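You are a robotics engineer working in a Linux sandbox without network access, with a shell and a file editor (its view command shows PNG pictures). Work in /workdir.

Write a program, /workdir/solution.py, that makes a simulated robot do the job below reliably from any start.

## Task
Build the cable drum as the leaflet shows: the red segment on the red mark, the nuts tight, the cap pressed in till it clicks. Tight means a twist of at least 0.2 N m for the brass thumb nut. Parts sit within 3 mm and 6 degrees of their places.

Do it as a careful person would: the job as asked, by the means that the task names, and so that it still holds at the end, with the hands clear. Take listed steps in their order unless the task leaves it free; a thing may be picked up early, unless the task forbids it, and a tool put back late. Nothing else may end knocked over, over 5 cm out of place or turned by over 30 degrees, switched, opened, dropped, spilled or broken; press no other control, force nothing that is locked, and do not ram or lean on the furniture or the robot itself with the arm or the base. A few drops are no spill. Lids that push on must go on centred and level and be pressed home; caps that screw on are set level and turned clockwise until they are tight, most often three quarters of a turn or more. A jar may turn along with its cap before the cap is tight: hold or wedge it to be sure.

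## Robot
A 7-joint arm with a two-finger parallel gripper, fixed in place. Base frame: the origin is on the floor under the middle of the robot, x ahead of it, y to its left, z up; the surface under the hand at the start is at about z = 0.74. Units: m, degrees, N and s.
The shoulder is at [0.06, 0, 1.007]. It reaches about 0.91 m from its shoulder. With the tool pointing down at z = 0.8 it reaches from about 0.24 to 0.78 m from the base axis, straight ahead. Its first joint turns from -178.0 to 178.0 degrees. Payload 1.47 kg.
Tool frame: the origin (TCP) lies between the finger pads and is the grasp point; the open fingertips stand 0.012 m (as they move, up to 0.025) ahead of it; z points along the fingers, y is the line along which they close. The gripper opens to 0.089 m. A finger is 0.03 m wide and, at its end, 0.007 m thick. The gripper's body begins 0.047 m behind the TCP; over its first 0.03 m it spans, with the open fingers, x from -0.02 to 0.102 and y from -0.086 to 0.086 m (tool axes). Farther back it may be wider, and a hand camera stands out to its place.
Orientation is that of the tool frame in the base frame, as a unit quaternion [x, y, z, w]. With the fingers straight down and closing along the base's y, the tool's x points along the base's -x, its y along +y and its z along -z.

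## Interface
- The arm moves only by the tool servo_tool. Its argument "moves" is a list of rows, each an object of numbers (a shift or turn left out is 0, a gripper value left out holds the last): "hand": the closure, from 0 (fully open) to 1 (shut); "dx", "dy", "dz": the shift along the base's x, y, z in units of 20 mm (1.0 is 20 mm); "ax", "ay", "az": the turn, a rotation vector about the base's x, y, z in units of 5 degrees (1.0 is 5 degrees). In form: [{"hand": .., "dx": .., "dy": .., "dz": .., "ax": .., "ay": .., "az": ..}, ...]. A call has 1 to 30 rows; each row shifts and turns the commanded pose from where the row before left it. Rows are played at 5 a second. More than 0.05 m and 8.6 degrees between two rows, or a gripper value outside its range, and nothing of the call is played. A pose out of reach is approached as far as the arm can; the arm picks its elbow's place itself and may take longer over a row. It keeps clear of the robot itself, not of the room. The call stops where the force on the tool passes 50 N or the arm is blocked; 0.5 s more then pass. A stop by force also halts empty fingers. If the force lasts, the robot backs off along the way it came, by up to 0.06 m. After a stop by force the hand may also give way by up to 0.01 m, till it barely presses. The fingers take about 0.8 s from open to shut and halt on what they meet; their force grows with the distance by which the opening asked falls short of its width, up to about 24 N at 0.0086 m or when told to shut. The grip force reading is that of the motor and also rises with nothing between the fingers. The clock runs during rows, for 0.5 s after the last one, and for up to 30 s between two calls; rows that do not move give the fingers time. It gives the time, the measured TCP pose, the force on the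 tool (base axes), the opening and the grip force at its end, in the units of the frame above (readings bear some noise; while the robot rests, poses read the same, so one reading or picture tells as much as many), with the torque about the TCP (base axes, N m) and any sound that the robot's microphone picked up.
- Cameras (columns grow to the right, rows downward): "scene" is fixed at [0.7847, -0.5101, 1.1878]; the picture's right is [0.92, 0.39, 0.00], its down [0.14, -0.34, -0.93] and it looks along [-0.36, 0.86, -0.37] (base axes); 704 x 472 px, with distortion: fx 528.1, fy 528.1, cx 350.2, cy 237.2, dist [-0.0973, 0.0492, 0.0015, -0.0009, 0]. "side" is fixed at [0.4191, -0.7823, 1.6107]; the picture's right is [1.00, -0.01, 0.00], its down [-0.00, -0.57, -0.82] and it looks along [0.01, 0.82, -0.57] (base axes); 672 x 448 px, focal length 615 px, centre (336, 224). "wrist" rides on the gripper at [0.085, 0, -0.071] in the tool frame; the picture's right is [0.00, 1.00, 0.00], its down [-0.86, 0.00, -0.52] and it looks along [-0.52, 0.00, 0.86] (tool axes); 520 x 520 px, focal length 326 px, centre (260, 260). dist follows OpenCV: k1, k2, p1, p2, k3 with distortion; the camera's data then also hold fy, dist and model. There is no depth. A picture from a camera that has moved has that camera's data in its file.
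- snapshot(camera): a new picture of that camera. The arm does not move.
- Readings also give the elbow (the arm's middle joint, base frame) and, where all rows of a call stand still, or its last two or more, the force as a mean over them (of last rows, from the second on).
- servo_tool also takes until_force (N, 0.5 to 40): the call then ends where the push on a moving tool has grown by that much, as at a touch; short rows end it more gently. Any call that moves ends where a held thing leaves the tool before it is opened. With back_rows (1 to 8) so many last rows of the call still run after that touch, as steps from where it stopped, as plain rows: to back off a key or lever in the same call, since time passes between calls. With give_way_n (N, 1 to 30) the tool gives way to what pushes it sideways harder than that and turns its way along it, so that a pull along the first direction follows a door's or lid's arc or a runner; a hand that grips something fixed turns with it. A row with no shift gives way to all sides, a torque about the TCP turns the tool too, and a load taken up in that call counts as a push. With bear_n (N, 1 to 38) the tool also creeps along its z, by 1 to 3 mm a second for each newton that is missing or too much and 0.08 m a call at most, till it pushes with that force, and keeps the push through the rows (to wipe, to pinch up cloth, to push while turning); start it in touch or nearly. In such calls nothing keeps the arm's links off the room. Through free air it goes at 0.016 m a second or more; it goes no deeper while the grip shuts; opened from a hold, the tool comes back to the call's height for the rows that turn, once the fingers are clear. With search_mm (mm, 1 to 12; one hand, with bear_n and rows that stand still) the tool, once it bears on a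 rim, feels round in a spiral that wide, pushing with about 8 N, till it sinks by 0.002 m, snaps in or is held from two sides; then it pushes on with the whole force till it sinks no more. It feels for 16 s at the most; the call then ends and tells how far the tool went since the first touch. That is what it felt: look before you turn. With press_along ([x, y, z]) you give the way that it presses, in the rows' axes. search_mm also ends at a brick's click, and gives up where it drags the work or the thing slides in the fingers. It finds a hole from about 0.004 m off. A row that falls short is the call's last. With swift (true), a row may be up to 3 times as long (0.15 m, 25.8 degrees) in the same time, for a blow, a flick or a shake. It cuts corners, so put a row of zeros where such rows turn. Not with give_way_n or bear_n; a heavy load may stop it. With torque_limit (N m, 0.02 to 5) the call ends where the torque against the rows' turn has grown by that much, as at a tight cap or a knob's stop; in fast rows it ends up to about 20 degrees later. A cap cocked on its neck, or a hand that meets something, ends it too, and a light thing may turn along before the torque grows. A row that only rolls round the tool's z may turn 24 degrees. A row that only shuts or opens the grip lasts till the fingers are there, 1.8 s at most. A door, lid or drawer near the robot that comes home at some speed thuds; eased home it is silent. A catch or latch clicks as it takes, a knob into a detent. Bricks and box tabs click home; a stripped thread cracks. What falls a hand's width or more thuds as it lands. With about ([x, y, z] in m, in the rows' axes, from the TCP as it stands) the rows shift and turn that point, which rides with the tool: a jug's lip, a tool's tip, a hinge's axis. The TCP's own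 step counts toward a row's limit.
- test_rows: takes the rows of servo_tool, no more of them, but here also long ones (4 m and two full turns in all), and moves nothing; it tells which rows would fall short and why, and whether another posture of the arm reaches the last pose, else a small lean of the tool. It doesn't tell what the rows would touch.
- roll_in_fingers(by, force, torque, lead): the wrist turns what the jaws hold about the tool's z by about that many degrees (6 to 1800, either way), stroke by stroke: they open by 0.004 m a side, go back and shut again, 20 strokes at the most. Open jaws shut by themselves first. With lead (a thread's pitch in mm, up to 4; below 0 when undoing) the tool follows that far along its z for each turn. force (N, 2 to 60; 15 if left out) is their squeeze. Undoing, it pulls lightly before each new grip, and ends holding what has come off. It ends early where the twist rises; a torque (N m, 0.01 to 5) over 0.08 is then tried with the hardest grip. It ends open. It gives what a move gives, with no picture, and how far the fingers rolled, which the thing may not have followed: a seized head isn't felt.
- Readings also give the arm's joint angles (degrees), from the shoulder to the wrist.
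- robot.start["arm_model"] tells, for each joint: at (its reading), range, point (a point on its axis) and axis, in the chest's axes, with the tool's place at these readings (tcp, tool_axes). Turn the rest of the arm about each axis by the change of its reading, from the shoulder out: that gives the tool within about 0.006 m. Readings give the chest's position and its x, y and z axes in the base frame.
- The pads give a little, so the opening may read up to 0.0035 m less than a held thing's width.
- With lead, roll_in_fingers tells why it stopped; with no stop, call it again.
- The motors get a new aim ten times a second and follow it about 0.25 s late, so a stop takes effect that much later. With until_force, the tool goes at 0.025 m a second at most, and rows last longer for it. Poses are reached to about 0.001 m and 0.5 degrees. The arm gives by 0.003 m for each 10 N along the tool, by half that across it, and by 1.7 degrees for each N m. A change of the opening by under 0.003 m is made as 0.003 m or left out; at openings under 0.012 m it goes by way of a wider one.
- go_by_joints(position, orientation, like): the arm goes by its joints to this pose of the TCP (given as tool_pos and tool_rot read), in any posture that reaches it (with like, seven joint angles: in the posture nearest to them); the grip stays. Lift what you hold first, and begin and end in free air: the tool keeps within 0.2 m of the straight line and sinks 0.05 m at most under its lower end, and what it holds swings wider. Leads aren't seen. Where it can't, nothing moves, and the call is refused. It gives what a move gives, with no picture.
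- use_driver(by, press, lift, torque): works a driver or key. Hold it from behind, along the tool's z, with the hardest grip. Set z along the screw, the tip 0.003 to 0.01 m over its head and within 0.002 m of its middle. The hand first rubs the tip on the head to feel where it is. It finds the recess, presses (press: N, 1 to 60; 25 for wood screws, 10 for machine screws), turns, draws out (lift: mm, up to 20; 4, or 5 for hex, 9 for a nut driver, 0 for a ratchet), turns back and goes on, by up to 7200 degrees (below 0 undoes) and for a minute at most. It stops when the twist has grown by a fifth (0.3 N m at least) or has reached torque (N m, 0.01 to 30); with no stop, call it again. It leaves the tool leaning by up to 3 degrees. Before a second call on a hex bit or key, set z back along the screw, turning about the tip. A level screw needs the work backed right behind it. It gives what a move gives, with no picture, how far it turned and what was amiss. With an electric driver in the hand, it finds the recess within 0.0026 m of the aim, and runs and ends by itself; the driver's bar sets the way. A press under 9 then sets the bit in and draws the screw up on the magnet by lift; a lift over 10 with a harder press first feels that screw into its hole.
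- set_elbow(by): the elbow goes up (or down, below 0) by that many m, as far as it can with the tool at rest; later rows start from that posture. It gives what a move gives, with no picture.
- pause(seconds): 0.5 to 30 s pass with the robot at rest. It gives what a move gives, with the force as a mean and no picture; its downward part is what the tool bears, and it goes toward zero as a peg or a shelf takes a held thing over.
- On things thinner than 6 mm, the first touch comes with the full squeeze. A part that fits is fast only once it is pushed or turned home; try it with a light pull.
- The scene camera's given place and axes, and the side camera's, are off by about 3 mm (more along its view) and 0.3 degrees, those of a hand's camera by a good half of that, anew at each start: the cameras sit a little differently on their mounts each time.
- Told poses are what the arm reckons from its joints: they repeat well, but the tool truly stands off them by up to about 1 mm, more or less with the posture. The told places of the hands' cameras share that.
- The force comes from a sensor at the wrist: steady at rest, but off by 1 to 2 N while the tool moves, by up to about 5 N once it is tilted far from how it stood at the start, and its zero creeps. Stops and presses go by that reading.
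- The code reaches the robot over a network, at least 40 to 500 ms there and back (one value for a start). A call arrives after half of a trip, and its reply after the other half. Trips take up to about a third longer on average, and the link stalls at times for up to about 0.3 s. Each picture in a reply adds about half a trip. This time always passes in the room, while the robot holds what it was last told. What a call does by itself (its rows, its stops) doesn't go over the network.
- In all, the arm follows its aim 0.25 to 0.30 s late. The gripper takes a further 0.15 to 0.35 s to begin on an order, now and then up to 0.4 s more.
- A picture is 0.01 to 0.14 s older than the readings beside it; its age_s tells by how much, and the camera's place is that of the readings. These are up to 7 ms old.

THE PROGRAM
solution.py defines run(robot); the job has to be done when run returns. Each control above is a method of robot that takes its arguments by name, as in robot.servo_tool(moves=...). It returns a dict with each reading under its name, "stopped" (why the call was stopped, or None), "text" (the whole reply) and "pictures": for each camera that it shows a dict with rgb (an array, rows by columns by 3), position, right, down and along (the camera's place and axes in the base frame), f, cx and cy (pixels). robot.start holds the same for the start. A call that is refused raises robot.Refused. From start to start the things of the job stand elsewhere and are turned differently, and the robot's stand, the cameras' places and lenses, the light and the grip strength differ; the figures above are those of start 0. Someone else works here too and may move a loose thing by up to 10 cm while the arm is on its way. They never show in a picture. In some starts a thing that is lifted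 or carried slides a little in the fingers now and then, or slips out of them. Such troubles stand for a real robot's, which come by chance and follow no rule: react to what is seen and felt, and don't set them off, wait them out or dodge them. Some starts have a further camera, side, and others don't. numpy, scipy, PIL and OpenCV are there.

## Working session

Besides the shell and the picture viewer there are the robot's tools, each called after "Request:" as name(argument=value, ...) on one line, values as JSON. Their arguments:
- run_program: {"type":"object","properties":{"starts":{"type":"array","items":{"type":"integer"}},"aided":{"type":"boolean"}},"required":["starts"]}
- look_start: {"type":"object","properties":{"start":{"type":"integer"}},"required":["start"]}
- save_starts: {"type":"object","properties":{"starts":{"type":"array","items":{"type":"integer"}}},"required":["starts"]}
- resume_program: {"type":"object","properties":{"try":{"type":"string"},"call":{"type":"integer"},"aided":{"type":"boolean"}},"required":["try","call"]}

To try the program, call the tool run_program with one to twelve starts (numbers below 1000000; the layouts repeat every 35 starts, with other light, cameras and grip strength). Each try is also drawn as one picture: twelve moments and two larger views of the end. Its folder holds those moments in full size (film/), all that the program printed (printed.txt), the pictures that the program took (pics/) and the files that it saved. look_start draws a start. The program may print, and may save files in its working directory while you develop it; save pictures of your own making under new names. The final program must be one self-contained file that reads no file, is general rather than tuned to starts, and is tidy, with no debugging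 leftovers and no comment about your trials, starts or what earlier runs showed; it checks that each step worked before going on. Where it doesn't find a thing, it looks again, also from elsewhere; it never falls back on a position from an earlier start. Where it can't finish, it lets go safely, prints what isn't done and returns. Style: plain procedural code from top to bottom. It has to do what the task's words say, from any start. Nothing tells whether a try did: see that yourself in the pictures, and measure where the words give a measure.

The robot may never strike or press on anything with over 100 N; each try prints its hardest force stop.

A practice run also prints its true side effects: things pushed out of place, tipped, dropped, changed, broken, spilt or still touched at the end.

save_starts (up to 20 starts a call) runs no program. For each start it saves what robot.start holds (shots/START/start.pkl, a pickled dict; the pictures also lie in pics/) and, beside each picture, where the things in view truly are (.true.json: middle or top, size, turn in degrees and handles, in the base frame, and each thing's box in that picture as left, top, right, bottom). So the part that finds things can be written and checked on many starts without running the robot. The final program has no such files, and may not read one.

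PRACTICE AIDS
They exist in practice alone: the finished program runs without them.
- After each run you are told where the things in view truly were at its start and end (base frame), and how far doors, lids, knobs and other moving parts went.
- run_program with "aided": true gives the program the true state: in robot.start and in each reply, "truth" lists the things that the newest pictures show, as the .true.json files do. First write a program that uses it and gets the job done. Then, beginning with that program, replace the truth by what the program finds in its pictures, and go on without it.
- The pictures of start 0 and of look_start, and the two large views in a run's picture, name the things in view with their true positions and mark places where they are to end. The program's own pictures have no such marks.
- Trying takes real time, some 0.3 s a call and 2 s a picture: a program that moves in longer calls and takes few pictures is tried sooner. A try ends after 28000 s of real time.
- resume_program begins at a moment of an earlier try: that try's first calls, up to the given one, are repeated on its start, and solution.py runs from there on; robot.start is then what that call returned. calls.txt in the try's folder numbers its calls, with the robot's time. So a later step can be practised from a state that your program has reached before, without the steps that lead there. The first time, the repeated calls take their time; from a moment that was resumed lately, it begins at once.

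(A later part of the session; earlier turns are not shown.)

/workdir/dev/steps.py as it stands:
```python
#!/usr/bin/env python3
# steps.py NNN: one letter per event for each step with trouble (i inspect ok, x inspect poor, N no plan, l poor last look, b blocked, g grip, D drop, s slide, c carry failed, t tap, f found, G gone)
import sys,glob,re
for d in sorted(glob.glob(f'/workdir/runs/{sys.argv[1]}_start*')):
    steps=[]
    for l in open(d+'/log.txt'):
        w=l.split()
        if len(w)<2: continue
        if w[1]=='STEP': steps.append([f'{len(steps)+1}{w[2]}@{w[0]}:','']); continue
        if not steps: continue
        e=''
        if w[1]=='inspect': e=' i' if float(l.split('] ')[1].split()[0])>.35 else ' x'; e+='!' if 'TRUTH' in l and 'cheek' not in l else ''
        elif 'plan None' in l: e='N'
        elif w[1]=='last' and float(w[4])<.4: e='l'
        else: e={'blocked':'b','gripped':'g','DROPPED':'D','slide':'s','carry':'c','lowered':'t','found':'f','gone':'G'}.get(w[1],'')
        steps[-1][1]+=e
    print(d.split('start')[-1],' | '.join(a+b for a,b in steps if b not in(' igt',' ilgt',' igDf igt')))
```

Request:
run_program(starts=[385,388,393,397,402,408,414,419], aided=true)

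```text
start 385: the program ran to its end; ended at 2781 s after 1220 calls; force stops 0; side effects: drum pin on the floor; picture: runs/041_start385/film.png
truly, at the start (base frame, m): red rim segment middle [0.355, 0.433, 0.765], turned -43.0 degrees; white rim segment middle [0.28, 0.48, 0.765], turned -136.0 degrees; white rim segment middle [0.411, 0.489, 0.765], turned -47.0 degrees; white rim segment middle [0.269, 0.628, 0.763], turned 100.0 degrees; white rim segment middle [0.298, 0.376, 0.765], turned -44.0 degrees; white rim segment middle [0.188, 0.488, 0.765], turned -136.0 degrees; top drum cheek middle [0.687, 0.136, 0.771], turned -45.0 degrees; spacer sleeve middle [0.182, 0.409, 0.766], turned 127.0 degrees; spacer sleeve middle [0.244, 0.364, 0.766], turned 123.0 degrees; spacer sleeve middle [0.325, 0.551, 0.766], turned -119.0 degrees; anchor pin middle [0.646, -0.019, 0.776], turned -45.0 degrees; brass thumb nut middle [0.375, 0.24, 0.761], turned -72.0 degrees; brass thumb nut middle [0.472, 0.161, 0.761], turned 71.0 degrees; brass thumb nut middle [0.532, 0.066, 0.761], turned 120.0 degrees; shaft cap middle [0.592, 0.033, 0.763], turned -45.0 degrees; drum hub middle [0.507, 0.316, 0.798], turned -45.0 degrees
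truly, at the end (base frame, m): red rim segment middle [0.451, 0.26, 0.799], turned -45.0 degrees; white rim segment middle [0.486, 0.391, 0.799], turned -165.0 degrees; white rim segment middle [0.583, 0.295, 0.799], turned 75.0 degrees; white rim segment middle [0.431, 0.336, 0.799], turned -104.0 degrees; white rim segment middle [0.527, 0.24, 0.799], turned 15.0 degrees; white rim segment middle [0.562, 0.371, 0.799], turned 134.0 degrees; top drum cheek middle [0.507, 0.316, 0.822], turned -46.0 degrees; spacer sleeve middle [0.455, 0.302, 0.8], turned 155.0 degrees; spacer sleeve middle [0.521, 0.368, 0.8], turned 93.0 degrees; spacer sleeve middle [0.546, 0.277, 0.8], turned -131.0 degrees; anchor pin middle [0.822, 0.008, 0.009], turned 52.0 degrees; brass thumb nut middle [0.545, 0.277, 0.824], turned -50.0 degrees; brass thumb nut middle [0.521, 0.368, 0.824], turned 55.0 degrees; brass thumb nut middle [0.455, 0.301, 0.824], turned 96.0 degrees; shaft cap middle [0.592, 0.033, 0.763], turned -45.0 degrees
The nut is tight at 0.26 N m.
The nut is tight at 0.24 N m.
The nut is tight at 0.28 N m.
Not done: still to be built in: anchor pin, shaft cap.

start 388: the program ran to its end; ended at 4033 s after 1509 calls; force stops 0; side effects: none; picture: runs/041_start388/film.png
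truly, at the start (base frame, m): red rim segment middle [0.284, 0.433, 0.765], turned -43.0 degrees; white rim segment middle [0.198, 0.548, 0.765], turned 138.0 degrees; white rim segment middle [0.341, 0.489, 0.765], turned -47.0 degrees; white rim segment middle [0.234, 0.617, 0.765], turned -180.0 degrees; white rim segment middle [0.227, 0.376, 0.765], turned -44.0 degrees; white rim segment middle [0.111, 0.511, 0.765], turned 14.0 degrees; top drum cheek middle [0.617, 0.136, 0.771], turned -45.0 degrees; spacer sleeve middle [0.135, 0.346, 0.748], turned -42.0 degrees; spacer sleeve middle [0.305, 0.252, 0.766], turned -45.0 degrees; spacer sleeve middle [0.303, 0.185, 0.748], turned 133.0 degrees; anchor pin middle [0.577, -0.039, 0.775], turned -83.0 degrees; brass thumb nut middle [0.385, 0.172, 0.761], turned -45.0 degrees; brass thumb nut middle [0.446, 0.12, 0.761], turned -49.0 degrees; brass thumb nut middle [0.47, 0.088, 0.761], turned -45.0 degrees; shaft cap middle [0.538, 0.012, 0.763], turned 161.0 degrees; drum hub middle [0.436, 0.316, 0.798], turned -45.0 degrees
truly, at the end (base frame, m): red rim segment middle [0.381, 0.261, 0.799], turned -45.0 degrees; white rim segment middle [0.456, 0.24, 0.799], turned 15.0 degrees; white rim segment middle [0.492, 0.371, 0.799], turned 135.0 degrees; white rim segment middle [0.367, 0.499, 0.767], turned -136.0 degrees; white rim segment middle [0.416, 0.392, 0.799], turned -165.0 degrees; white rim segment middle [0.512, 0.296, 0.799], turned 75.0 degrees; top drum cheek middle [0.617, 0.136, 0.771], turned -45.0 degrees; spacer sleeve middle [0.135, 0.346, 0.748], turned -42.0 degrees; spacer sleeve middle [0.305, 0.252, 0.766], turned -45.0 degrees; spacer sleeve middle [0.303, 0.185, 0.748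], turned 133.0 degrees; anchor pin middle [0.578, -0.04, 0.775], turned -83.0 degrees; brass thumb nut middle [0.385, 0.172, 0.761], turned -45.0 degrees; brass thumb nut middle [0.446, 0.12, 0.761], turned -49.0 degrees; brass thumb nut middle [0.47, 0.088, 0.761], turned -45.0 degrees; shaft cap middle [0.538, 0.012, 0.763], turned 161.0 degrees
Not done: still to be built in: white rim segment, spacer sleeve, spacer sleeve, spacer sleeve, top drum cheek, brass thumb nut, brass thumb nut, brass thumb nut, anchor pin, shaft cap.

start 393: the program ran to its end; ended at 1439 s after 690 calls; force stops 0; side effects: none; picture: runs/041_start393/film.png
truly, at the start (base frame, m): red rim segment middle [0.355, 0.503, 0.765], turned -43.0 degrees; white rim segment middle [0.264, 0.593, 0.765], turned -48.0 degrees; white rim segment middle [0.411, 0.56, 0.765], turned -47.0 degrees; white rim segment middle [0.336, 0.651, 0.765], turned -4.0 degrees; white rim segment middle [0.298, 0.447, 0.765], turned -44.0 degrees; white rim segment middle [0.135, 0.597, 0.755], turned -150.0 degrees; top drum cheek middle [0.687, 0.206, 0.771], turned -45.0 degrees; spacer sleeve middle [0.26, 0.533, 0.766], turned 67.0 degrees; spacer sleeve middle [0.374, 0.264, 0.748], turned 133.0 degrees; spacer sleeve middle [0.3, 0.375, 0.766], turned 43.0 degrees; anchor pin middle [0.646, 0.052, 0.776], turned -45.0 degrees; brass thumb nut middle [0.472, 0.242, 0.761], turned -36.0 degrees; brass thumb nut middle [0.477, 0.185, 0.761], turned -153.0 degrees; brass thumb nut middle [0.545, 0.126, 0.761], turned 36.0 degrees; shaft cap middle [0.592, 0.104, 0.763], turned -45.0 degrees; drum parts board middle [0.486, 0.365, 0.76], turned -45.0 degrees
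truly, at the end (base frame, m): red rim segment middle [0.452, 0.332, 0.799], turned -45.0 degrees; white rim segment middle [0.528, 0.312, 0.799], turned 15.0 degrees; white rim segment middle [0.488, 0.463, 0.799], turned -165.0 degrees; white rim segment middle [0.563, 0.442, 0.799], turned 135.0 degrees; white rim segment middle [0.583, 0.367, 0.799], turned 75.0 degrees; white rim segment middle [0.432, 0.408, 0.799], turned -105.0 degrees; top drum cheek middle [0.508, 0.388, 0.822], turned -45.0 degrees; spacer sleeve middle [0.521, 0.439, 0.8], turned 123.0 degrees; spacer sleeve middle [0.456, 0.374, 0.8], turned -76.0 degrees; spacer sleeve middle [0.546, 0.35, 0.8], turned -138.0 degrees; anchor pin middle [0.448, 0.329, 0.811], turned -45.0 degrees; brass thumb nut middle [0.522, 0.439, 0.824], turned -42.0 degrees; brass thumb nut middle [0.546, 0.349, 0.824], turned -161.0 degrees; brass thumb nut middle [0.455, 0.373, 0.824], turned 41.0 degrees; shaft cap middle [0.508, 0.387, 0.844], turned 8.0 degrees; drum hub middle [0.508, 0.387, 0.798], turned -45.0 degrees
The nut is tight at 0.29 N m.
The nut is tight at 0.28 N m.
The nut is tight at 0.25 N m.
The drum is built.

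start 397: the program ran to its end; ended at 3090 s after 1375 calls; force stops 0; side effects: none; picture: runs/041_start397/film.png
truly, at the start (base frame, m): red rim segment middle [0.319, 0.539, 0.765], turned -43.0 degrees; white rim segment middle [0.229, 0.629, 0.765], turned -48.0 degrees; white rim segment middle [0.376, 0.595, 0.765], turned -47.0 degrees; white rim segment middle [0.335, 0.718, 0.764], turned -164.0 degrees; white rim segment middle [0.263, 0.482, 0.765], turned -44.0 degrees; white rim segment middle [0.106, 0.567, 0.765], turned 85.0 degrees; top drum cheek middle [0.652, 0.242, 0.771], turned -45.0 degrees; spacer sleeve middle [0.171, 0.537, 0.766], turned 54.0 degrees; spacer sleeve middle [0.34, 0.358, 0.766], turned -45.0 degrees; spacer sleeve middle [0.302, 0.327, 0.748], turned 135.0 degrees; anchor pin middle [0.535, 0.172, 0.774], turned 142.0 degrees; brass thumb nut middle [0.42, 0.279, 0.761], turned -45.0 degrees; brass thumb nut middle [0.361, 0.322, 0.761], turned 86.0 degrees; brass thumb nut middle [0.505, 0.194, 0.761], turned -45.0 degrees; shaft cap middle [0.557, 0.139, 0.763], turned -45.0 degrees; drum hub middle [0.472, 0.422, 0.798], turned -45.0 degrees
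truly, at the end (base frame, m): red rim segment middle [0.417, 0.367, 0.799], turned -45.0 degrees; white rim segment middle [0.528, 0.477, 0.799], turned 134.0 degrees; white rim segment middle [0.396, 0.442, 0.799], turned 75.0 degrees; white rim segment middle [0.452, 0.497, 0.799], turned -165.0 degrees; white rim segment middle [0.548, 0.401, 0.799], turned 75.0 degrees; white rim segment middle [0.492, 0.346, 0.799], turned 16.0 degrees; top drum cheek middle [0.472, 0.421, 0.822], turned -45.0 degrees; spacer sleeve middle [0.51, 0.384, 0.8], turned -75.0 degrees; spacer sleeve middle [0.42, 0.407, 0.8], turned 32.0 degrees; anchor pin middle [0.486, 0.32, 0.774], turned -92.0 degrees; brass thumb nut middle [0.51, 0.383, 0.824], turned -55.0 degrees; brass thumb nut middle [0.42, 0.408, 0.824], turned 80.0 degrees; brass thumb nut middle [0.486, 0.474, 0.824], turned -53.0 degrees; shaft cap middle [0.557, 0.139, 0.763], turned -45.0 degrees
The nut is tight at 0.25 N m.
The nut is tight at 0.28 N m.
The nut is tight at 0.28 N m.
Not done: still to be built in: anchor pin, shaft cap.

start 402: the program ran to its end; ended at 1502 s after 655 calls; force stops 0; side effects: none; picture: runs/041_start402/film.png
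truly, at the start (base frame, m): red rim segment middle [0.446, 0.481, 0.765], turned -28.0 degrees; white rim segment middle [0.302, 0.614, 0.752], turned 36.0 degrees; white rim segment middle [0.518, 0.524, 0.765], turned -47.0 degrees; white rim segment middle [0.454, 0.69, 0.752], turned -39.0 degrees; white rim segment middle [0.404, 0.411, 0.765], turned -44.0 degrees; white rim segment middle [0.341, 0.401, 0.765], turned 145.0 degrees; top drum cheek middle [0.793, 0.171, 0.771], turned -45.0 degrees; spacer sleeve middle [0.262, 0.525, 0.766], turned 109.0 degrees; spacer sleeve middle [0.432, 0.269, 0.748], turned -42.0 degrees; spacer sleeve middle [0.518, 0.251, 0.766], turned -45.0 degrees; anchor pin middle [0.709, 0.061, 0.774], turned 104.0 degrees; brass thumb nut middle [0.561, 0.208, 0.761], turned -45.0 degrees; brass thumb nut middle [0.562, 0.123, 0.748], turned -151.0 degrees; brass thumb nut middle [0.646, 0.123, 0.761], turned -45.0 degrees; shaft cap middle [0.677, 0.095, 0.763], turned 137.0 degrees; drum parts board middle [0.592, 0.33, 0.76], turned -45.0 degrees
truly, at the end (base frame, m): red rim segment middle [0.558, 0.296, 0.799], turned -45.0 degrees; white rim segment middle [0.633, 0.275, 0.799], turned 15.0 degrees; white rim segment middle [0.669, 0.406, 0.799], turned 135.0 degrees; white rim segment middle [0.538, 0.372, 0.799], turned -105.0 degrees; white rim segment middle [0.689, 0.331, 0.799], turned 75.0 degrees; white rim segment middle [0.594, 0.427, 0.799], turned -165.0 degrees; top drum cheek middle [0.614, 0.351, 0.822], turned -45.0 degrees; spacer sleeve middle [0.652, 0.313, 0.8], turned -81.0 degrees; spacer sleeve middle [0.628, 0.403, 0.8], turned 30.0 degrees; anchor pin middle [0.555, 0.293, 0.811],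 turned 119.0 degrees; brass thumb nut middle [0.561, 0.337, 0.824], turned -23.0 degrees; brass thumb nut middle [0.628, 0.403, 0.824], turned -86.0 degrees; brass thumb nut middle [0.652, 0.313, 0.824], turned -54.0 degrees; shaft cap middle [0.614, 0.351, 0.844], turned 137.0 degrees; drum hub middle [0.614, 0.351, 0.798], turned -45.0 degrees; drum parts board middle [0.592, 0.33, 0.76], turned -45.0 degrees
The nut is tight at 0.26 N m.
The nut is tight at 0.25 N m.
The nut is tight at 0.25 N m.
The drum is built.

start 408: the program ran to its end; ended at 1737 s after 814 calls; force stops 0; side effects: none; picture: runs/041_start408/film.png
truly, at the start (base frame, m): red rim segment middle [0.355, 0.503, 0.765], turned -43.0 degrees; white rim segment middle [0.197, 0.472, 0.765], turned 126.0 degrees; white rim segment middle [0.411, 0.56, 0.765], turned -47.0 degrees; white rim segment middle [0.251, 0.662, 0.765], turned 149.0 degrees; white rim segment middle [0.296, 0.464, 0.765], turned 134.0 degrees; white rim segment middle [0.151, 0.559, 0.765], turned -130.0 degrees; top drum cheek middle [0.687, 0.206, 0.771], turned -45.0 degrees; spacer sleeve middle [0.248, 0.418, 0.766], turned -172.0 degrees; spacer sleeve middle [0.318, 0.35, 0.766], turned 68.0 degrees; spacer sleeve middle [0.34, 0.59, 0.766], turned -62.0 degrees; anchor pin middle [0.669, 0.038, 0.774], turned 43.0 degrees; brass thumb nut middle [0.413, 0.228, 0.752], turned -47.0 degrees; brass thumb nut middle [0.498, 0.201, 0.761], turned -45.0 degrees; brass thumb nut middle [0.511, 0.137, 0.752], turned -42.0 degrees; shaft cap middle [0.588, 0.119, 0.763], turned 149.0 degrees; drum parts board middle [0.486, 0.365, 0.76], turned -45.0 degrees
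truly, at the end (base frame, m): red rim segment middle [0.452, 0.332, 0.799], turned -45.0 degrees; white rim segment middle [0.487, 0.463, 0.799], turned -165.0 degrees; white rim segment middle [0.527, 0.311, 0.799], turned -165.0 degrees; white rim segment middle [0.432, 0.407, 0.799], turned -105.0 degrees; white rim segment middle [0.563, 0.443, 0.799], turned 135.0 degrees; white rim segment middle [0.583, 0.367, 0.799], turned 75.0 degrees; top drum cheek middle [0.507, 0.387, 0.822], turned -45.0 degrees; spacer sleeve middle [0.455, 0.373, 0.8], turned -123.0 degrees; spacer sleeve middle [0.522, 0.439, 0.8], turned 172.0 degrees; spacer sleeve middle [0.546, 0.349, 0.8], turned -108.0 degrees; anchor pin middle [0.449, 0.329, 0.811], turned 43.0 degrees; brass thumb nut middle [0.521, 0.439, 0.824], turned -37.0 degrees; brass thumb nut middle [0.455, 0.373, 0.824], turned -40.0 degrees; brass thumb nut middle [0.545, 0.349, 0.824], turned 78.0 degrees; shaft cap middle [0.507, 0.387, 0.844], turned 157.0 degrees; drum hub middle [0.507, 0.387, 0.798], turned -45.0 degrees
The nut is tight at 0.24 N m.
The nut is tight at 0.27 N m.
The nut is tight at 0.25 N m.
The drum is built.

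start 414: the program ran to its end; ended at 1763 s after 755 calls; force stops 0; side effects: none; picture: runs/041_start414/film.png
truly, at the start (base frame, m): red rim segment middle [0.39, 0.468, 0.765], turned -43.0 degrees; white rim segment middle [0.3, 0.558, 0.765], turned -48.0 degrees; white rim segment middle [0.447, 0.524, 0.765], turned -47.0 degrees; white rim segment middle [0.427, 0.64, 0.758], turned -45.0 degrees; white rim segment middle [0.334, 0.411, 0.765], turned -44.0 degrees; white rim segment middle [0.243, 0.502, 0.765], turned -46.0 degrees; top drum cheek middle [0.723, 0.171, 0.771], turned -45.0 degrees; spacer sleeve middle [0.296, 0.381, 0.766], turned 55.0 degrees; spacer sleeve middle [0.25, 0.551, 0.766], turned 133.0 degrees; spacer sleeve middle [0.361, 0.269, 0.748], turned 135.0 degrees; anchor pin middle [0.682, 0.017, 0.776], turned -45.0 degrees; brass thumb nut middle [0.441, 0.237, 0.761], turned -64.0 degrees; brass thumb nut middle [0.534, 0.143, 0.761], turned 167.0 degrees; brass thumb nut middle [0.572, 0.102, 0.761], turned 52.0 degrees; shaft cap middle [0.658, 0.05, 0.763], turned 133.0 degrees
truly, at the end (base frame, m): red rim segment middle [0.487, 0.296, 0.799], turned -45.0 degrees; white rim segment middle [0.618, 0.331, 0.799], turned 75.0 degrees; white rim segment middle [0.598, 0.407, 0.799], turned 135.0 degrees; white rim segment middle [0.467, 0.371, 0.799], turned -105.0 degrees; white rim segment middle [0.522, 0.427, 0.799], turned -165.0 degrees; white rim segment middle [0.562, 0.275, 0.799], turned 15.0 degrees; top drum cheek middle [0.542, 0.352, 0.822], turned -45.0 degrees; spacer sleeve middle [0.49, 0.338, 0.8], turned 96.0 degrees; spacer sleeve middle [0.556, 0.403,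 0.8], turned -29.0 degrees; spacer sleeve middle [0.581, 0.313, 0.8], turned -136.0 degrees; anchor pin middle [0.484, 0.293, 0.811], turned 144.0 degrees; brass thumb nut middle [0.556, 0.404, 0.824], turned -150.0 degrees; brass thumb nut middle [0.49, 0.338, 0.824], turned -172.0 degrees; brass thumb nut middle [0.581, 0.313, 0.824], turned 40.0 degrees; shaft cap middle [0.542, 0.351, 0.844], turned 133.0 degrees; drum hub middle [0.542, 0.351, 0.798], turned -45.0 degrees
The nut is tight at 0.27 N m.
The nut is tight at 0.26 N m.
The nut is tight at 0.27 N m.
The drum is built.

start 419: the program ran to its end; ended at 3643 s after 1343 calls; force stops 1, the hardest at 94 N; side effects: none; picture: runs/041_start419/film.png
truly, at the start (base frame, m): red rim segment middle [0.355, 0.433, 0.765], turned -43.0 degrees; white rim segment middle [0.288, 0.548, 0.765], turned 103.0 degrees; white rim segment middle [0.392, 0.493, 0.765], turned -26.0 degrees; white rim segment middle [0.336, 0.629, 0.765], turned -57.0 degrees; white rim segment middle [0.298, 0.376, 0.765], turned -44.0 degrees; white rim segment middle [0.194, 0.446, 0.765], turned -47.0 degrees; top drum cheek middle [0.687, 0.136, 0.771], turned -45.0 degrees; spacer sleeve middle [0.165, 0.54, 0.748], turned 48.0 degrees; spacer sleeve middle [0.434, 0.143, 0.752], turned -48.0 degrees; spacer sleeve middle [0.383, 0.172, 0.748], turned -44.0 degrees; anchor pin middle [0.646, -0.019, 0.776], turned -45.0 degrees; brass thumb nut middle [0.257, 0.34, 0.761], turned -46.0 degrees; brass thumb nut middle [0.318, 0.255, 0.752], turned -107.0 degrees; brass thumb nut middle [0.511, 0.063, 0.751], turned -76.0 degrees; shaft cap middle [0.592, 0.033, 0.763], turned -45.0 degrees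; drum hub middle [0.507, 0.316, 0.798], turned -45.0 degrees
truly, at the end (base frame, m): red rim segment middle [0.452, 0.26, 0.799], turned -45.0 degrees; white rim segment middle [0.592, 0.401, 0.762], turned 139.0 degrees; white rim segment middle [0.527, 0.24, 0.799], turned -165.0 degrees; white rim segment middle [0.563, 0.371, 0.799], turned 135.0 degrees; white rim segment middle [0.583, 0.296, 0.799], turned 76.0 degrees; white rim segment middle [0.487, 0.392, 0.799], turned -165.0 degrees; top drum cheek middle [0.687, 0.136, 0.771], turned -45.0 degrees; spacer sleeve middle [0.165, 0.54, 0.748], turned 48.0 degrees; spacer sleeve middle [0.434, 0.143, 0.752], turned -48.0 degrees; spacer sleeve middle [0.383, 0.172, 0.748], turned -44.0 degrees; anchor pin middle [0.646, -0.019, 0.776], turned -45.0 degrees; brass thumb nut middle [0.257, 0.34, 0.761], turned -46.0 degrees; brass thumb nut middle [0.319, 0.254, 0.751], turned -115.0 degrees; brass thumb nut middle [0.511, 0.063, 0.751], turned -76.0 degrees; shaft cap middle [0.592, 0.033, 0.763], turned -45.0 degrees
Not done: still to be built in: white rim segment, spacer sleeve, spacer sleeve, spacer sleeve, top drum cheek, brass thumb nut, brass thumb nut, brass thumb nut, anchor pin, shaft cap.
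```

```bash
cd /workdir && ls && python3 dev/steps.py 041 | tail -40; grep -n -i "stop" runs/041_start419/log.txt | head -40
```

```text
__pycache__
dev
final_025.py.txt
final_031.py.txt
pics
runs
shots
solution.py
src
src_023
src_024
src_025
src_028
src_030
src_035
src_039
start0
view
385 2white@130: igcDf igt | 7sleeve@354: igcDf igt | 14pin@1002: igDf igcDf igcDf igcDf igcDf x!f x!f x!f x!f x!f x!f x!f x!f x!f x!f
388 4white@218: igcDf igt | 6white@488: x!f x!f if x!f x!f i!f if x!f x!f x!f x!f x!f x!f x!f x!
393 2white@129: igcDf igt | 3white@209: igcDf igt | 4white@287: iNgcDf igt | 6white@422: iNg igt | 7sleeve@502: igtttt | 9sleeve@596: igDf igtt | 15cap@1150: igDf igcDf iNgcDf iNg igcDf iNg igt
397 1red@121: i!l igcDf igDf igtt | 2white@289: i!gt | 3white@330: i!gcDf igcDf iNg i!Gfgt | 5white@664: i!gt | 9sleeve@816: igcDf igt | 10cheek@898: igcD i igcD i igt | 14pin@1405: igcDf i!Ns i!f x!f i!Nsf i!Nsf x!f x!f x!f x!f x!f x!f x!f x!f x!f i!f
402 5white@272: i!Ng igt | 6white@347: igttttttttttt | 7sleeve@433: igcDf igt | 9sleeve@576: igcDf igt | 10cheek@664: igcD i igt | 12nut@940: iNgcDf igt | 13nut@1193: iNs iNg igt
408 2white@132: igcDf igt | 4white@263: igcDGff igt | 5white@456: iGfgt | 8sleeve@695: igDf x!f igt | 10cheek@877: igD i igt | 11nut@948: igDf iNg iNg igt | 13nut@1372: iNg igcDf igt
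414 1red@70: igcDf igt | 6white@358: iNg igt | 7sleeve@439: igcDf igcDf igtt | 10cheek@804: igcD i igcD i igt | 12nut@1123: igDf iNg igt | 14pin@1495: igcDf igt | 15cap@1615: igcDf igcDf igt
419 2white@175: igcDf igt | 5white@418: igcDGff igDf x! igt | 6white@794:f i!f i!f x!f x!f x!f x!f i!f x!f x!f x!f x!f i!f x!f x!f x!f i!
272:1329       call 538   F [0.9, 0.7, 1.0] {'stopped': 'refused', 'out of reach, approached as far as the arm can': 'row 14 (row 14: joint 2, 7 at its end (1 is at the shoulder); short by 0.01 m and 5.0 degrees)'}
397:2118       call 815 go_by_joints  F [0.4, 0.8, 0.7] {'stopped': 'the force on the tool passed its limit at 94 N (the readings are from after the stop)', 'stops so far': '1, the hardest at 94 N'}
398:2123       call 816   F [0.6, 0.9, 1.2] {'stops so far': '1, the hardest at 94 N'}
399:2126       call 818   F [0.7, 0.5, 1.0] {'stops so far': '1, the hardest at 94 N'}
400:2129       call 819 go_by_joints  F [0.7, -0.2, 1.3] {'stops so far': '1, the hardest at 94 N'}
401:2132       call 820   F [0.2, 0.1, 1.3] {'stops so far': '1, the hardest at 94 N'}
409:2162       call 822   F [0.3, 0.1, 1.0] {'stops so far': '1, the hardest at 94 N'}
410:2165       call 823   F [0.6, 0.4, 1.1] {'stops so far': '1, the hardest at 94 N'}
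411:2168       call 825   F [0.9, 0.4, 0.8] {'stops so far': '1, the hardest at 94 N'}
412:2170       call 827   F [0.5, 0.3, 1.1] {'stops so far': '1, the hardest at 94 N'}
413:2173       call 829   F [0.5, 0.6, 1.1] {'stops so far': '1, the hardest at 94 N'}
414:2175       call 831   F [1.0, 0.4, 1.1] {'stops so far': '1, the hardest at 94 N'}
415:2178       call 833   F [0.3, 0.3, 1.0] {'stops so far': '1, the hardest at 94 N'}
416:2180       call 835   F [0.6, 0.1, 1.8] {'stops so far': '1, the hardest at 94 N'}
417:2183       call 837   F [0.3, 0.0, 1.3] {'stops so far': '1, the hardest at 94 N'}
418:2186       call 839   F [0.5, 0.0, 1.3] {'stops so far': '1, the hardest at 94 N'}
419:2188       call 841   F [1.0, 0.7, 1.1] {'stops so far': '1, the hardest at 94 N'}
420:2191       call 843   F [0.8, 0.6, 0.8] {'stops so far': '1, the hardest at 94 N'}
429:2202       call 845   F [0.9, 0.5, 0.9] {'stops so far': '1, the hardest at 94 N'}
430:2204       call 846   F [0.8, 0.3, 0.9] {'stops so far': '1, the hardest at 94 N'}
431:2207       call 848   F [1.3, 0.8, 1.4] {'stops so far': '1, the hardest at 94 N'}
432:2210       call 850   F [1.1, 0.2, 1.3] {'stops so far': '1, the hardest at 94 N'}
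433:2212       call 852   F [0.7, 0.7, 1.2] {'stops so far': '1, the hardest at 94 N'}
434:2215       call 854   F [0.8, 0.0, 1.2] {'stops so far': '1, the hardest at 94 N'}
435:2217       call 856   F [0.6, 0.6, 1.4] {'stops so far': '1, the hardest at 94 N'}
436:2220       call 858   F [0.8, 0.4, 1.3] {'stops so far': '1, the hardest at 94 N'}
437:2224       call 860   F [0.5, 0.5, 1.2] {'stops so far': '1, the hardest at 94 N'}
438:2226       call 862   F [0.7, 0.6, 1.1] {'stops so far': '1, the hardest at 94 N'}
439:2229       call 864   F [0.4, 0.2, 1.7] {'stops so far': '1, the hardest at 94 N'}
440:2232       call 866   F [0.8, 0.6, 1.4] {'stops so far': '1, the hardest at 94 N'}
450:2263       call 868   F [0.7, 0.6, 1.4] {'stops so far': '1, the hardest at 94 N'}
451:2268       call 869   F [0.5, 1.1, 1.5] {'stops so far': '1, the hardest at 94 N'}
452:2272       call 871   F [-0.1, 0.3, 1.7] {'stops so far': '1, the hardest at 94 N'}
458:2299       call 873   F [-0.1, 0.5, 1.6] {'stops so far': '1, the hardest at 94 N'}
459:2303       call 874   F [1.1, 0.9, 1.1] {'stops so far': '1, the hardest at 94 N'}
460:2306       call 876   F [1.0, 0.8, 1.0] {'stops so far': '1, the hardest at 94 N'}
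461:2311       call 878   F [-0.2, 0.4, 1.5] {'stops so far': '1, the hardest at 94 N'}
462:2314       call 880   F [0.1, 0.3, 1.8] {'stops so far': '1, the hardest at 94 N'}
463:2316       call 882   F [-0.1, 0.2, 1.5] {'stops so far': '1, the hardest at 94 N'}
464:2322       call 884   F [0.9, 0.5, 1.5] {'stops so far': '1, the hardest at 94 N'}
```

```bash
cd /workdir && wc -l src/*.py && cat src/00_head.py src/01_debug.py src/30_arm.py
```

```text
    20 src/00_head.py
    32 src/01_debug.py
   191 src/10_geometry.py
   135 src/20_kit.py
   283 src/30_arm.py
   220 src/40_seeing.py
    72 src/45_kit_search.py
   318 src/50_finding.py
   264 src/60_grasps.py
   218 src/70_handling.py
   314 src/80_job.py
  2067 total
"""Builds the cable drum of the leaflet: rim segments, sleeves, top cheek, nuts, anchor pin and cap.

The hub and every part are found by fitting edge models to pictures of the wrist camera. Each part is gripped
with a hold that also suits its seat, or is first laid down a better way round; it is measured again in the
hand, lowered in by touch, and looked at in its seat. Poses are 4 x 4 matrices, lengths are in metres, and all
that is known so far is kept in one dict, the job (see run at the end).
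"""
import functools
import itertools

import cv2
import numpy as np
from numpy.linalg import norm
from scipy import ndimage
from scipy.spatial.transform import Rotation

X, Y, Z = np.eye(3)
MM = 0.001


import pickle, time  #D
np.set_printoptions(precision=2, suppress=True, linewidth=200)  #D
LOG = {"file": None, "views": 0, "t": 0}  #D
def log(*words):  #D
    if LOG["file"]: print(f"{LOG['t']:.0f}", *words, file=LOG["file"], flush=True)  #D
def mm(step): return "[" + " ".join(f"{x * 1e3:.1f}" for x in step[:3]) + (" | " + " ".join(f"{x:.1f}" for x in np.degrees(step[3:])) if len(step) > 3 else "") + "]"  #D
def where(job, frame):  #D
    f = inverse(job["kit"]) @ frame  #D
    return f"{mm(f[:3, 3])} tilt {angle_between(f[:3, 2], Z):.0f} yaw {np.degrees(np.arctan2(f[1, 0], f[0, 0])):.0f}"  #D
def log_call(job, name, arguments, r):  #D
    LOG["t"] = r["t"]; LOG["calls"] = LOG.get("calls", 0) + 1  #D
    extra = {k: v for k, v in r.items() if k not in ("t", "tool_pos", "tool_rot", "wrist_force", "torque", "opening", "grasp_force", "joint angles", "elbow", "text", "pictures", "truth", "chest position", "chest axes", "mean force", "joints allow a turn about the tool's z of") and v is not None and not k.startswith("stopped in")}  #D
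    options = {k: v for k, v in arguments.items() if k not in ("moves", "orientation", "position", "like", "until_force")}  #D
    if extra.get("stopped"): extra["stopped"] = extra["stopped"].replace("stopped in ", "").split("; the commanded")[0].replace("the force on the tool changed by as much as was asked", "touch")  #D
    if extra or options or name != "servo_tool": log("      call", LOG["calls"], name.replace("servo_tool", ""), options or "", "F", r["wrist_force"], extra)  #D
def keep_view(job, reply, view):  #D
    LOG["truth"] = reply.get("truth")  #D
    LOG["views"] += 1; LOG["calls"] = LOG.get("calls", 0) + 1; view["n"] = LOG["views"]  #D
    picture = dict(reply["pictures"]["wrist"]); picture["rgb"] = cv2.imencode(".png", picture["rgb"])[1]  #D
    state = {k: v for k, v in job.items() if k not in ("robot", "reading")}; state["reading"] = {k: v for k, v in job["reading"].items() if k not in ("pictures", "truth")}  #D
    with open("views.pkl", "ab") as f: pickle.dump((picture, state, reply.get("truth")), f)  #D
def true_thing(kind, frame):  #D
    things = LOG.get("truth"); things = things["things"] if isinstance(things, dict) else things  #D
    points = MODELS[kind]["edges"][:, :3]; middle = apply(frame, (points.min(0) + points.max(0)) / 2)  #D
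    return middle, min([t for t in things or [] if t["name"] == NAMES[kind]], key=lambda t: norm(middle - t["centre"]), default=None)  #D
def off(kind, frame, axes=np.eye(3)):  #D
    middle, t = true_thing(kind, frame)  #D
    if t is None: return ""  #D
    miss, tilt = (t["centre"] - middle - Z * 0.0003) @ axes, angle_between(frame[:3, 2], Z)  #D
    fold = (lambda a: min(a, 180 - a)) if kind in ("red", "white", "sleeve") else (lambda a: a)  #D
    return f"TRUTH {mm(miss)} tilt {t['tilt']} vs {tilt:.0f}" if norm(miss) > 0.0025 or abs(fold(tilt) - fold(t["tilt"])) > 3 else ""  #D
def show_hold(hold): return f"w{hold['width'] * 1e3:.0f} t{hold['tilt']} c{hold['cost']:.1f} g{hold['gaps'][0] * 1e3:.0f}" + (f" tip{np.degrees(turn_vector(hold['tip'][:3, :3])).round()}" if hold['tip'][:3, :3].trace() < 2.999 else "")  #D


# ---------------------------------------------------------------- the arm

def arm_sizes(start):
    """The shoulder's place and the (forward, up) extent of upper arm, forearm and wrist with all joints at zero."""
    told, undo, points = start["arm_model"], np.eye(4), []
    for point, axis, reading in zip(told["point"], told["axis"], told["at"]):
        points.append(apply(undo, point))
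        undo = undo @ pose(point, about(unit(axis), -reading)) @ pose(-np.array(point))
    links = np.diff([points[0], points[3], points[5], apply(undo, told["tcp"])], axis=0)[:, ::2]
    return {"shoulder": points[0] + start["chest position"], "links": links}


def solve_arm(job, tools):
    """Elbow-up joint angles for tool poses, the reach left to spare, and spheres around wrist and forearm."""
    upper, fore, hand = job["arm"]["links"]
    long_upper, long_fore = norm(upper), norm(fore)
    position, tool_x, tool_y, tool_z = (np.asarray(tools)[:, None, :3, k] for k in (3, 0, 1, 2))

    def chain(roll):
        offset = tool_x * np.cos(roll)[..., None] - tool_y * np.sin(roll)[..., None]
        wrist = position - hand[1] * tool_z + hand[0] * offset
        x, y, z = np.moveaxis(wrist - job["arm"]["shoulder"], -1, 0)
        span = np.sqrt(x * x + y * y + z * z)
        bend = np.arccos(np.clip((span ** 2 - long_upper ** 2 - long_fore ** 2) / (2 * long_upper * long_fore), -1, 1))
        rise = np.arctan2(np.hypot(x, y), z) - np.arctan2(long_fore * np.sin(bend), long_upper + long_fore * np.cos(bend))
        first, pitch = np.arctan2(y, x), rise + bend - np.arctan2(*fore)
        second = rise - np.arctan2(*upper)
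        forearm = np.stack([np.sin(pitch) * np.cos(first), np.sin(pitch) * np.sin(first), np.cos(pitch)], -1)
        side = np.stack([-np.sin(first), np.cos(first), 0 * first], -1)
        hinge = np.cross(offset, tool_z)
        fifth = np.arctan2((np.cross(side, hinge) * forearm).sum(-1), (side * hinge).sum(-1))
        sixth = np.arctan2((np.cross(hinge, forearm) * tool_z).sum(-1), (forearm * tool_z).sum(-1))
        joints = np.stack([first, second, 0 * first, pitch - second, fifth, sixth, roll + 0 * first], -1)
        return (hinge * forearm).sum(-1), joints, long_upper + long_fore - span, wrist, forearm

    rolls = np.radians(np.arange(-180, 181, 10.0))
    skew, joints = chain(rolls[None])[:2]
    crossing = skew[:, :-1] * skew[:, 1:] <= 0
    best = np.where(crossing, abs(joints[:, :-1, 4]), 9).argmin(1)
    before, after = skew[np.arange(len(best)), best], skew[np.arange(len(best)), best + 1]
    roll = rolls[best] + np.radians(10) * np.clip(before / (before - after + 1e-12), 0, 1)
    _, joints, spare, wrist, forearm = chain(roll[:, None])
    centres = [position - back * tool_z for back in (0.16, 0.2, 0.25)]
    centres += [wrist - back * forearm for back in (0, 0.08, 0.16, 0.24)]
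    return np.degrees(joints[:, 0]), spare[:, 0], np.concatenate(centres, 1)


def strain(joints, spare):
    """A cost of arm postures that is infinite where the arm cannot work."""
    fourth, fifth, sixth, seventh = joints[:, 3], abs(joints[:, 4]), joints[:, 5], abs(joints[:, 6])
    possible = (spare > 0.005) & (fourth < 168) & (fifth < 120) & (sixth > -60) & (sixth < 128) & (seventh < 155)
    cost = (np.maximum(0.03 - spare, 0) * 60 + np.maximum(seventh - 100, 0) / 40 + np.maximum(fifth - 60, 0) / 60
            + np.maximum(fourth - 135, 0) / 10 + np.maximum(20 - sixth, 0) / 60)
    return np.where(possible, cost, np.inf)


def shunning(job, tools):
    """A cost of tool poses that are like those at which something went wrong before."""
    cost = np.zeros(len(tools))
    for other in job["shunned"]:
        near = norm(tools[:, :3, 3] - other[:3, 3], axis=1) < 0.06
        cost += 4 * (near & (tools[:, :3, 2] @ other[:3, 2] > 0.93) & (tools[:, :3, 0] @ other[:3, 0] > 0.8))
    return cost


def obstacles(job, without=None):
    """Every known solid in the base frame but one part."""
    solids = ROBOT_FOOT + placed(FURNITURE + HUB["solids"], job["kit"]) + placed(LEAFLET["solids"], job["leaflet"])
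    for part in job["parts"]:
        if part is not without and part is not job["held"]:
            solids += placed(MODELS[part["kind"]]["solids"], part["pose"])
    return solids


def built_solids(job, without=None):
    """The solids of the parts that are built in, but one."""
    built = [part for part in job["parts"] if part["built"] and part is not without]
    return [solid for part in built for solid in placed(MODELS[part["kind"]]["solids"], part["pose"])]


def clearance(tools, spheres, arm, solids):
    """For each tool pose, how much more room than it wants the hand and the arm have, up to 1 cm."""
    tools = np.asarray(tools)
    points = np.concatenate([spheres[:, :3] @ tools[:, :3, :3].transpose(0, 2, 1) + tools[:, None, :3, 3], arm], 1)
    radii = np.tile(np.r_[spheres[:, 3], np.full(arm.shape[1], 0.055)], len(tools))
    owner = np.repeat(np.arange(len(tools)), points.shape[1])
    points = points.reshape(-1, 3)
    low, high = (points - radii[:, None] - 0.01).T.copy(), (points + radii[:, None] + 0.01).T.copy()
    result = np.full(len(tools), 0.01)
    for solid in solids:
        shape, size, height, frame = solid
        extent = abs(frame[:3, :3]) @ [size[0], size[1] if shape == "box" else size[0], height]
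        near = np.flatnonzero(low[2] < frame[2, 3] + extent[2])
        for axis in (0, 1):
            near = near[(low[axis, near] < frame[axis, 3] + extent[axis]) & (high[axis, near] > frame[axis, 3] - extent[axis])]
        np.minimum.at(result, owner[near], distance(solid, points[near]) - radii[near])
    return result


def rate_poses(job, tools, spheres, solids):
    """The cost of putting the hand at each of the poses; infinite where it is out of reach or has no room."""
    tools = np.asarray(tools)
    joints, spare, arm = solve_arm(job, tools)
    cost = strain(joints, spare)
    usable = np.flatnonzero(np.isfinite(cost))
    for first in range(0, len(usable), 100):
        batch = usable[first:first + 100]
        room = clearance(tools[batch], spheres, arm[batch], solids)
        cost[batch] += np.where(room < 0, np.inf, np.maximum(0.003 - room, 0) * 300)
    return cost


# ---------------------------------------------------------------- moving

def command(job, name, **arguments):
    """Calls a control of the robot and keeps its readings; a refused call counts as a stop on the spot."""
    try:
        reply = getattr(job["robot"], name)(**arguments)
    except job["robot"].Refused:
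        reply = dict(job["reading"], stopped="refused", heard=None)
    job["reading"] = reply
    job["clicked"] |= any(sound in str(reply.get("heard")) for sound in ("click", "snap"))
    job["slipped"] |= "left the tool" in str(reply.get("stopped"))
    log_call(job, name, arguments, reply)  #D
    return reply


def tool_pose(job):
    return pose(job["reading"]["tool_pos"], Rotation.from_quat(job["reading"]["tool_rot"]).as_matrix())


def tool_rotation(heading, tilt):
    """Fingers down with the camera toward the heading; a positive tilt raises the camera."""
    return about(Z, heading) @ about(Y, -tilt) @ about(X, 180)


def roll_between(start, goal):
    """The turn about the tool's z, in degrees, that is left once the tool points the goal's way."""
    left = (swing(start[:3, 2], goal[:3, 2]) @ start[:3, :3]).T @ goal[:3, :3]
    return np.degrees(np.arctan2(left[1, 0], left[0, 0]))


def sweep(start, goal, step, angle_step=6.0, roll=None):
    """Poses along the straight way from start to goal, with a given roll about the tool's z if it matters."""
    roll = roll_between(start, goal) if roll is None else roll
    tilt, shift = turn_vector(swing(start[:3, 2], goal[:3, 2])), goal[:3, 3] - start[:3, 3]
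    count = int(max(norm(shift) / step, np.hypot(roll, np.degrees(norm(tilt))) / angle_step)) + 1
    return [pose(start[:3, 3] + share * shift, turn(share * tilt) @ start[:3, :3] @ about(Z, share * roll))
            for share in np.arange(1, count + 1) / count]


def rows_along(start, poses):
    """The rows of servo_tool that lead from a start through the poses."""
    steps = [difference(after, before) for before, after in zip([start, *poses], poses)]
    return [dict(zip(("dx", "dy", "dz", "ax", "ay", "az"), map(float, np.r_[step[:3] / 0.02, np.degrees(step[3:]) / 5])))
            for step in steps]


def follow(job, poses, rest=1, **options):
    """Plays a list of poses; tells whether the arm got through them unstopped."""
    for first in range(0, len(poses), 26):
        rows = rows_along(tool_pose(job), poses[first:first + 26])
        if command(job, "servo_tool", moves=rows + [{}] * rest, **options)["stopped"]:
            return False
    return True


def glide(job, goal, step=0.02, rest=1, **options):
    """Goes straight to a pose; tells whether the arm got there unstopped."""
    return follow(job, sweep(tool_pose(job), goal, step), rest, **options)


def set_hand(job, opening):
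    command(job, "servo_tool", moves=[{"hand": float(np.clip(1 - opening / OPEN, 0, 1))}])


def moving_spheres(job):
    """The hand as it stands with what it carries."""
    load = placed(MODELS[job["held"]["kind"]]["solids"], job["grip"]) if job["held"] else []
    return np.vstack([hand_spheres(round(job["reading"]["opening"], 3)), spheres_on(load, 0.006, 0.001)])


def raised(job, tool, height):
    """The pose lifted to at least a height over the board, and drawn in where the arm would be stretched."""
    tool = shifted(tool, Z * max(job["kit"][2, 3] + height - tool[2, 3], 0))
    inward = unit((job["arm"]["shoulder"] - tool[:3, 3]) * [1, 1, 0])
    return shifted(tool, inward * 1.1 * max(0.012 - solve_arm(job, [tool])[1][0], 0)) if height > 0 else tool


def edge_distance(job, tool):
    """How far behind the table's front edge the held part is with the hand at a pose."""
    return (inverse(job["kit"]) @ tool @ job["grip"])[1, 3] - TABLE_FRONT


def over_board(job, tool, margin=0.065):
    """The pose drawn back, so that what the hand carries is at least a margin behind the table's front edge."""
    return shifted(tool, job["kit"][:3, 1] * max(margin - edge_distance(job, tool), 0)) if job["held"] else tool


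def leave_hub(job):
    """Draws a part that was gripped with one end under the hub's disc out from there."""
    body = apply(tool_pose(job) @ job["grip"], MODELS[job["held"]["kind"]]["edges"][:, :3]) - job["kit"][:3, 3]
    innermost = min(body[body[:, 2] < HUB_UNDERSIDE - 0.002] * [1, 1, 0], key=norm, default=X)
    if norm(innermost) < 0.103:
        glide(job, shifted(tool_pose(job), unit(innermost) * 0.109 - innermost + Z * 0.002), 0.005, until_force=10)


def leave_edge(job):
    """Brings a part that was picked up near the table's front edge in over the board, as far as there is room."""
    start, spheres, solids = tool_pose(job), moving_spheres(job), obstacles(job)
    margins = [margin for margin in (0.12, 0.1, 0.08, 0.06) if margin > edge_distance(job, start) + 0.03]
    for margin, rise in sorted(itertools.product(margins, (0, 0.012, 0.024)), key=lambda way: 2 * way[1] - way[0]):
        above = shifted(start, Z * rise)
        inward = sweep(above, over_board(job, shifted(above, Z * 0.012), margin), 0.01)
        if np.isfinite(rate_poses(job, inward, spheres + [0, 0, 0, 0.004], solids)).all():
            follow(job, sweep(start, above, 0.012) + inward)
            return


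def find_route(job, goal):
    """The lowest free way to the goal: up, across, with the wrist turning within its range, and down."""
    start, solids = tool_pose(job), obstacles(job)
    spheres = moving_spheres(job)
    joints, _, arm = solve_arm(job, [start, goal])
    wanted_room = min(0.008, clearance([start, goal], spheres, arm, solids).min() - 0.001)
    wrist_turn = joints[1, 6] - job["reading"]["joint angles"][6]
    front = apply(job["kit"], (0, -0.1, 0))
    short = norm((goal - start)[:2, 3]) < 0.03
    for detour, height in itertools.product((False, True), (0, 0.08, 0.1, 0.125, 0.15, 0.18, 0.22, 0.27, 0.33)[not short:]):
        first, last = (raised(job, over_board(job, end) if height and not detour else end, height) for end in (start, goal))
        roll = roll_between(first, last)
        roll += 360 * round((wrist_turn - roll) / 360)
        across = sweep(first, last, 0.025, 7.0, roll)
        if detour:
            bulge = (front - across[len(across) // 2][:3, 3]) * [1, 1, 0]
            across = sweep(first, last, 0.025 / (1 + 3 * norm(bulge) / (norm(last[:3, 3] - first[:3, 3]) + 0.02)), 7.0, roll)
            across = [shifted(step, bulge * np.sin(np.pi * (k + 1) / len(across))) for k, step in enumerate(across)]
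        way = sweep(start, first, 0.02) + across + sweep(last, goal, 0.02)
        joints, spare, arm = solve_arm(job, way)
        if spare.min() < 0.002 or joints[:, 3].max() > 172 or joints[:, 5].max() > 135:
            continue
        room = clearance(way, spheres, arm, solids)
        ends = np.minimum(*(norm(np.array(way)[:, :3, 3] - end[:3, 3], axis=1) for end in (start, goal)))
        if (room >= np.minimum(wanted_room + ends * 0.1, 0.008)).all():
            return way
    return None


def change_posture(job, goal):
    """Goes by joints, well above the bench, to the elbow-up posture over the goal."""
    above = raised(job, goal, 0.3)
    glide(job, raised(job, tool_pose(job), 0.3))
    like = [float(angle) for angle in solve_arm(job, [above])[0][0]]
    orientation = Rotation.from_matrix(above[:3, :3]).as_quat().tolist()
    command(job, "go_by_joints", position=above[:3, 3].tolist(), orientation=orientation, like=like)


def posture_has_drifted(job):
    now, wanted = np.array(job["reading"]["joint angles"]), solve_arm(job, [tool_pose(job)])[0][0]
    return abs(now[2]) > 70 or abs(now[4] - wanted[4]) > 50 or abs(now[6] - wanted[6]) > 50


def has_dropped(job):
    return job["held"] is not None and (job["slipped"] or job["reading"]["opening"] < 0.003)


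def travel(job, goal):
    """Takes the hand to a pose in free air; tells whether it arrived."""
    for attempt in range(3):
        if attempt or (not job["held"] and posture_has_drifted(job)):
            change_posture(job, goal)
        way = find_route(job, goal)
        if way and follow(job, way):
            error = difference(goal, tool_pose(job))
            if norm(error[:3]) < 0.004 and norm(error[3:]) < 0.03:
                return True
        log("   travel failed", way is not None, mm(difference(goal, tool_pose(job))), job["reading"]["joint angles"], solve_arm(job, [goal])[0][0].round())  #D
        if has_dropped(job):
            return False
    job["shunned"].append(goal)
    return False
```

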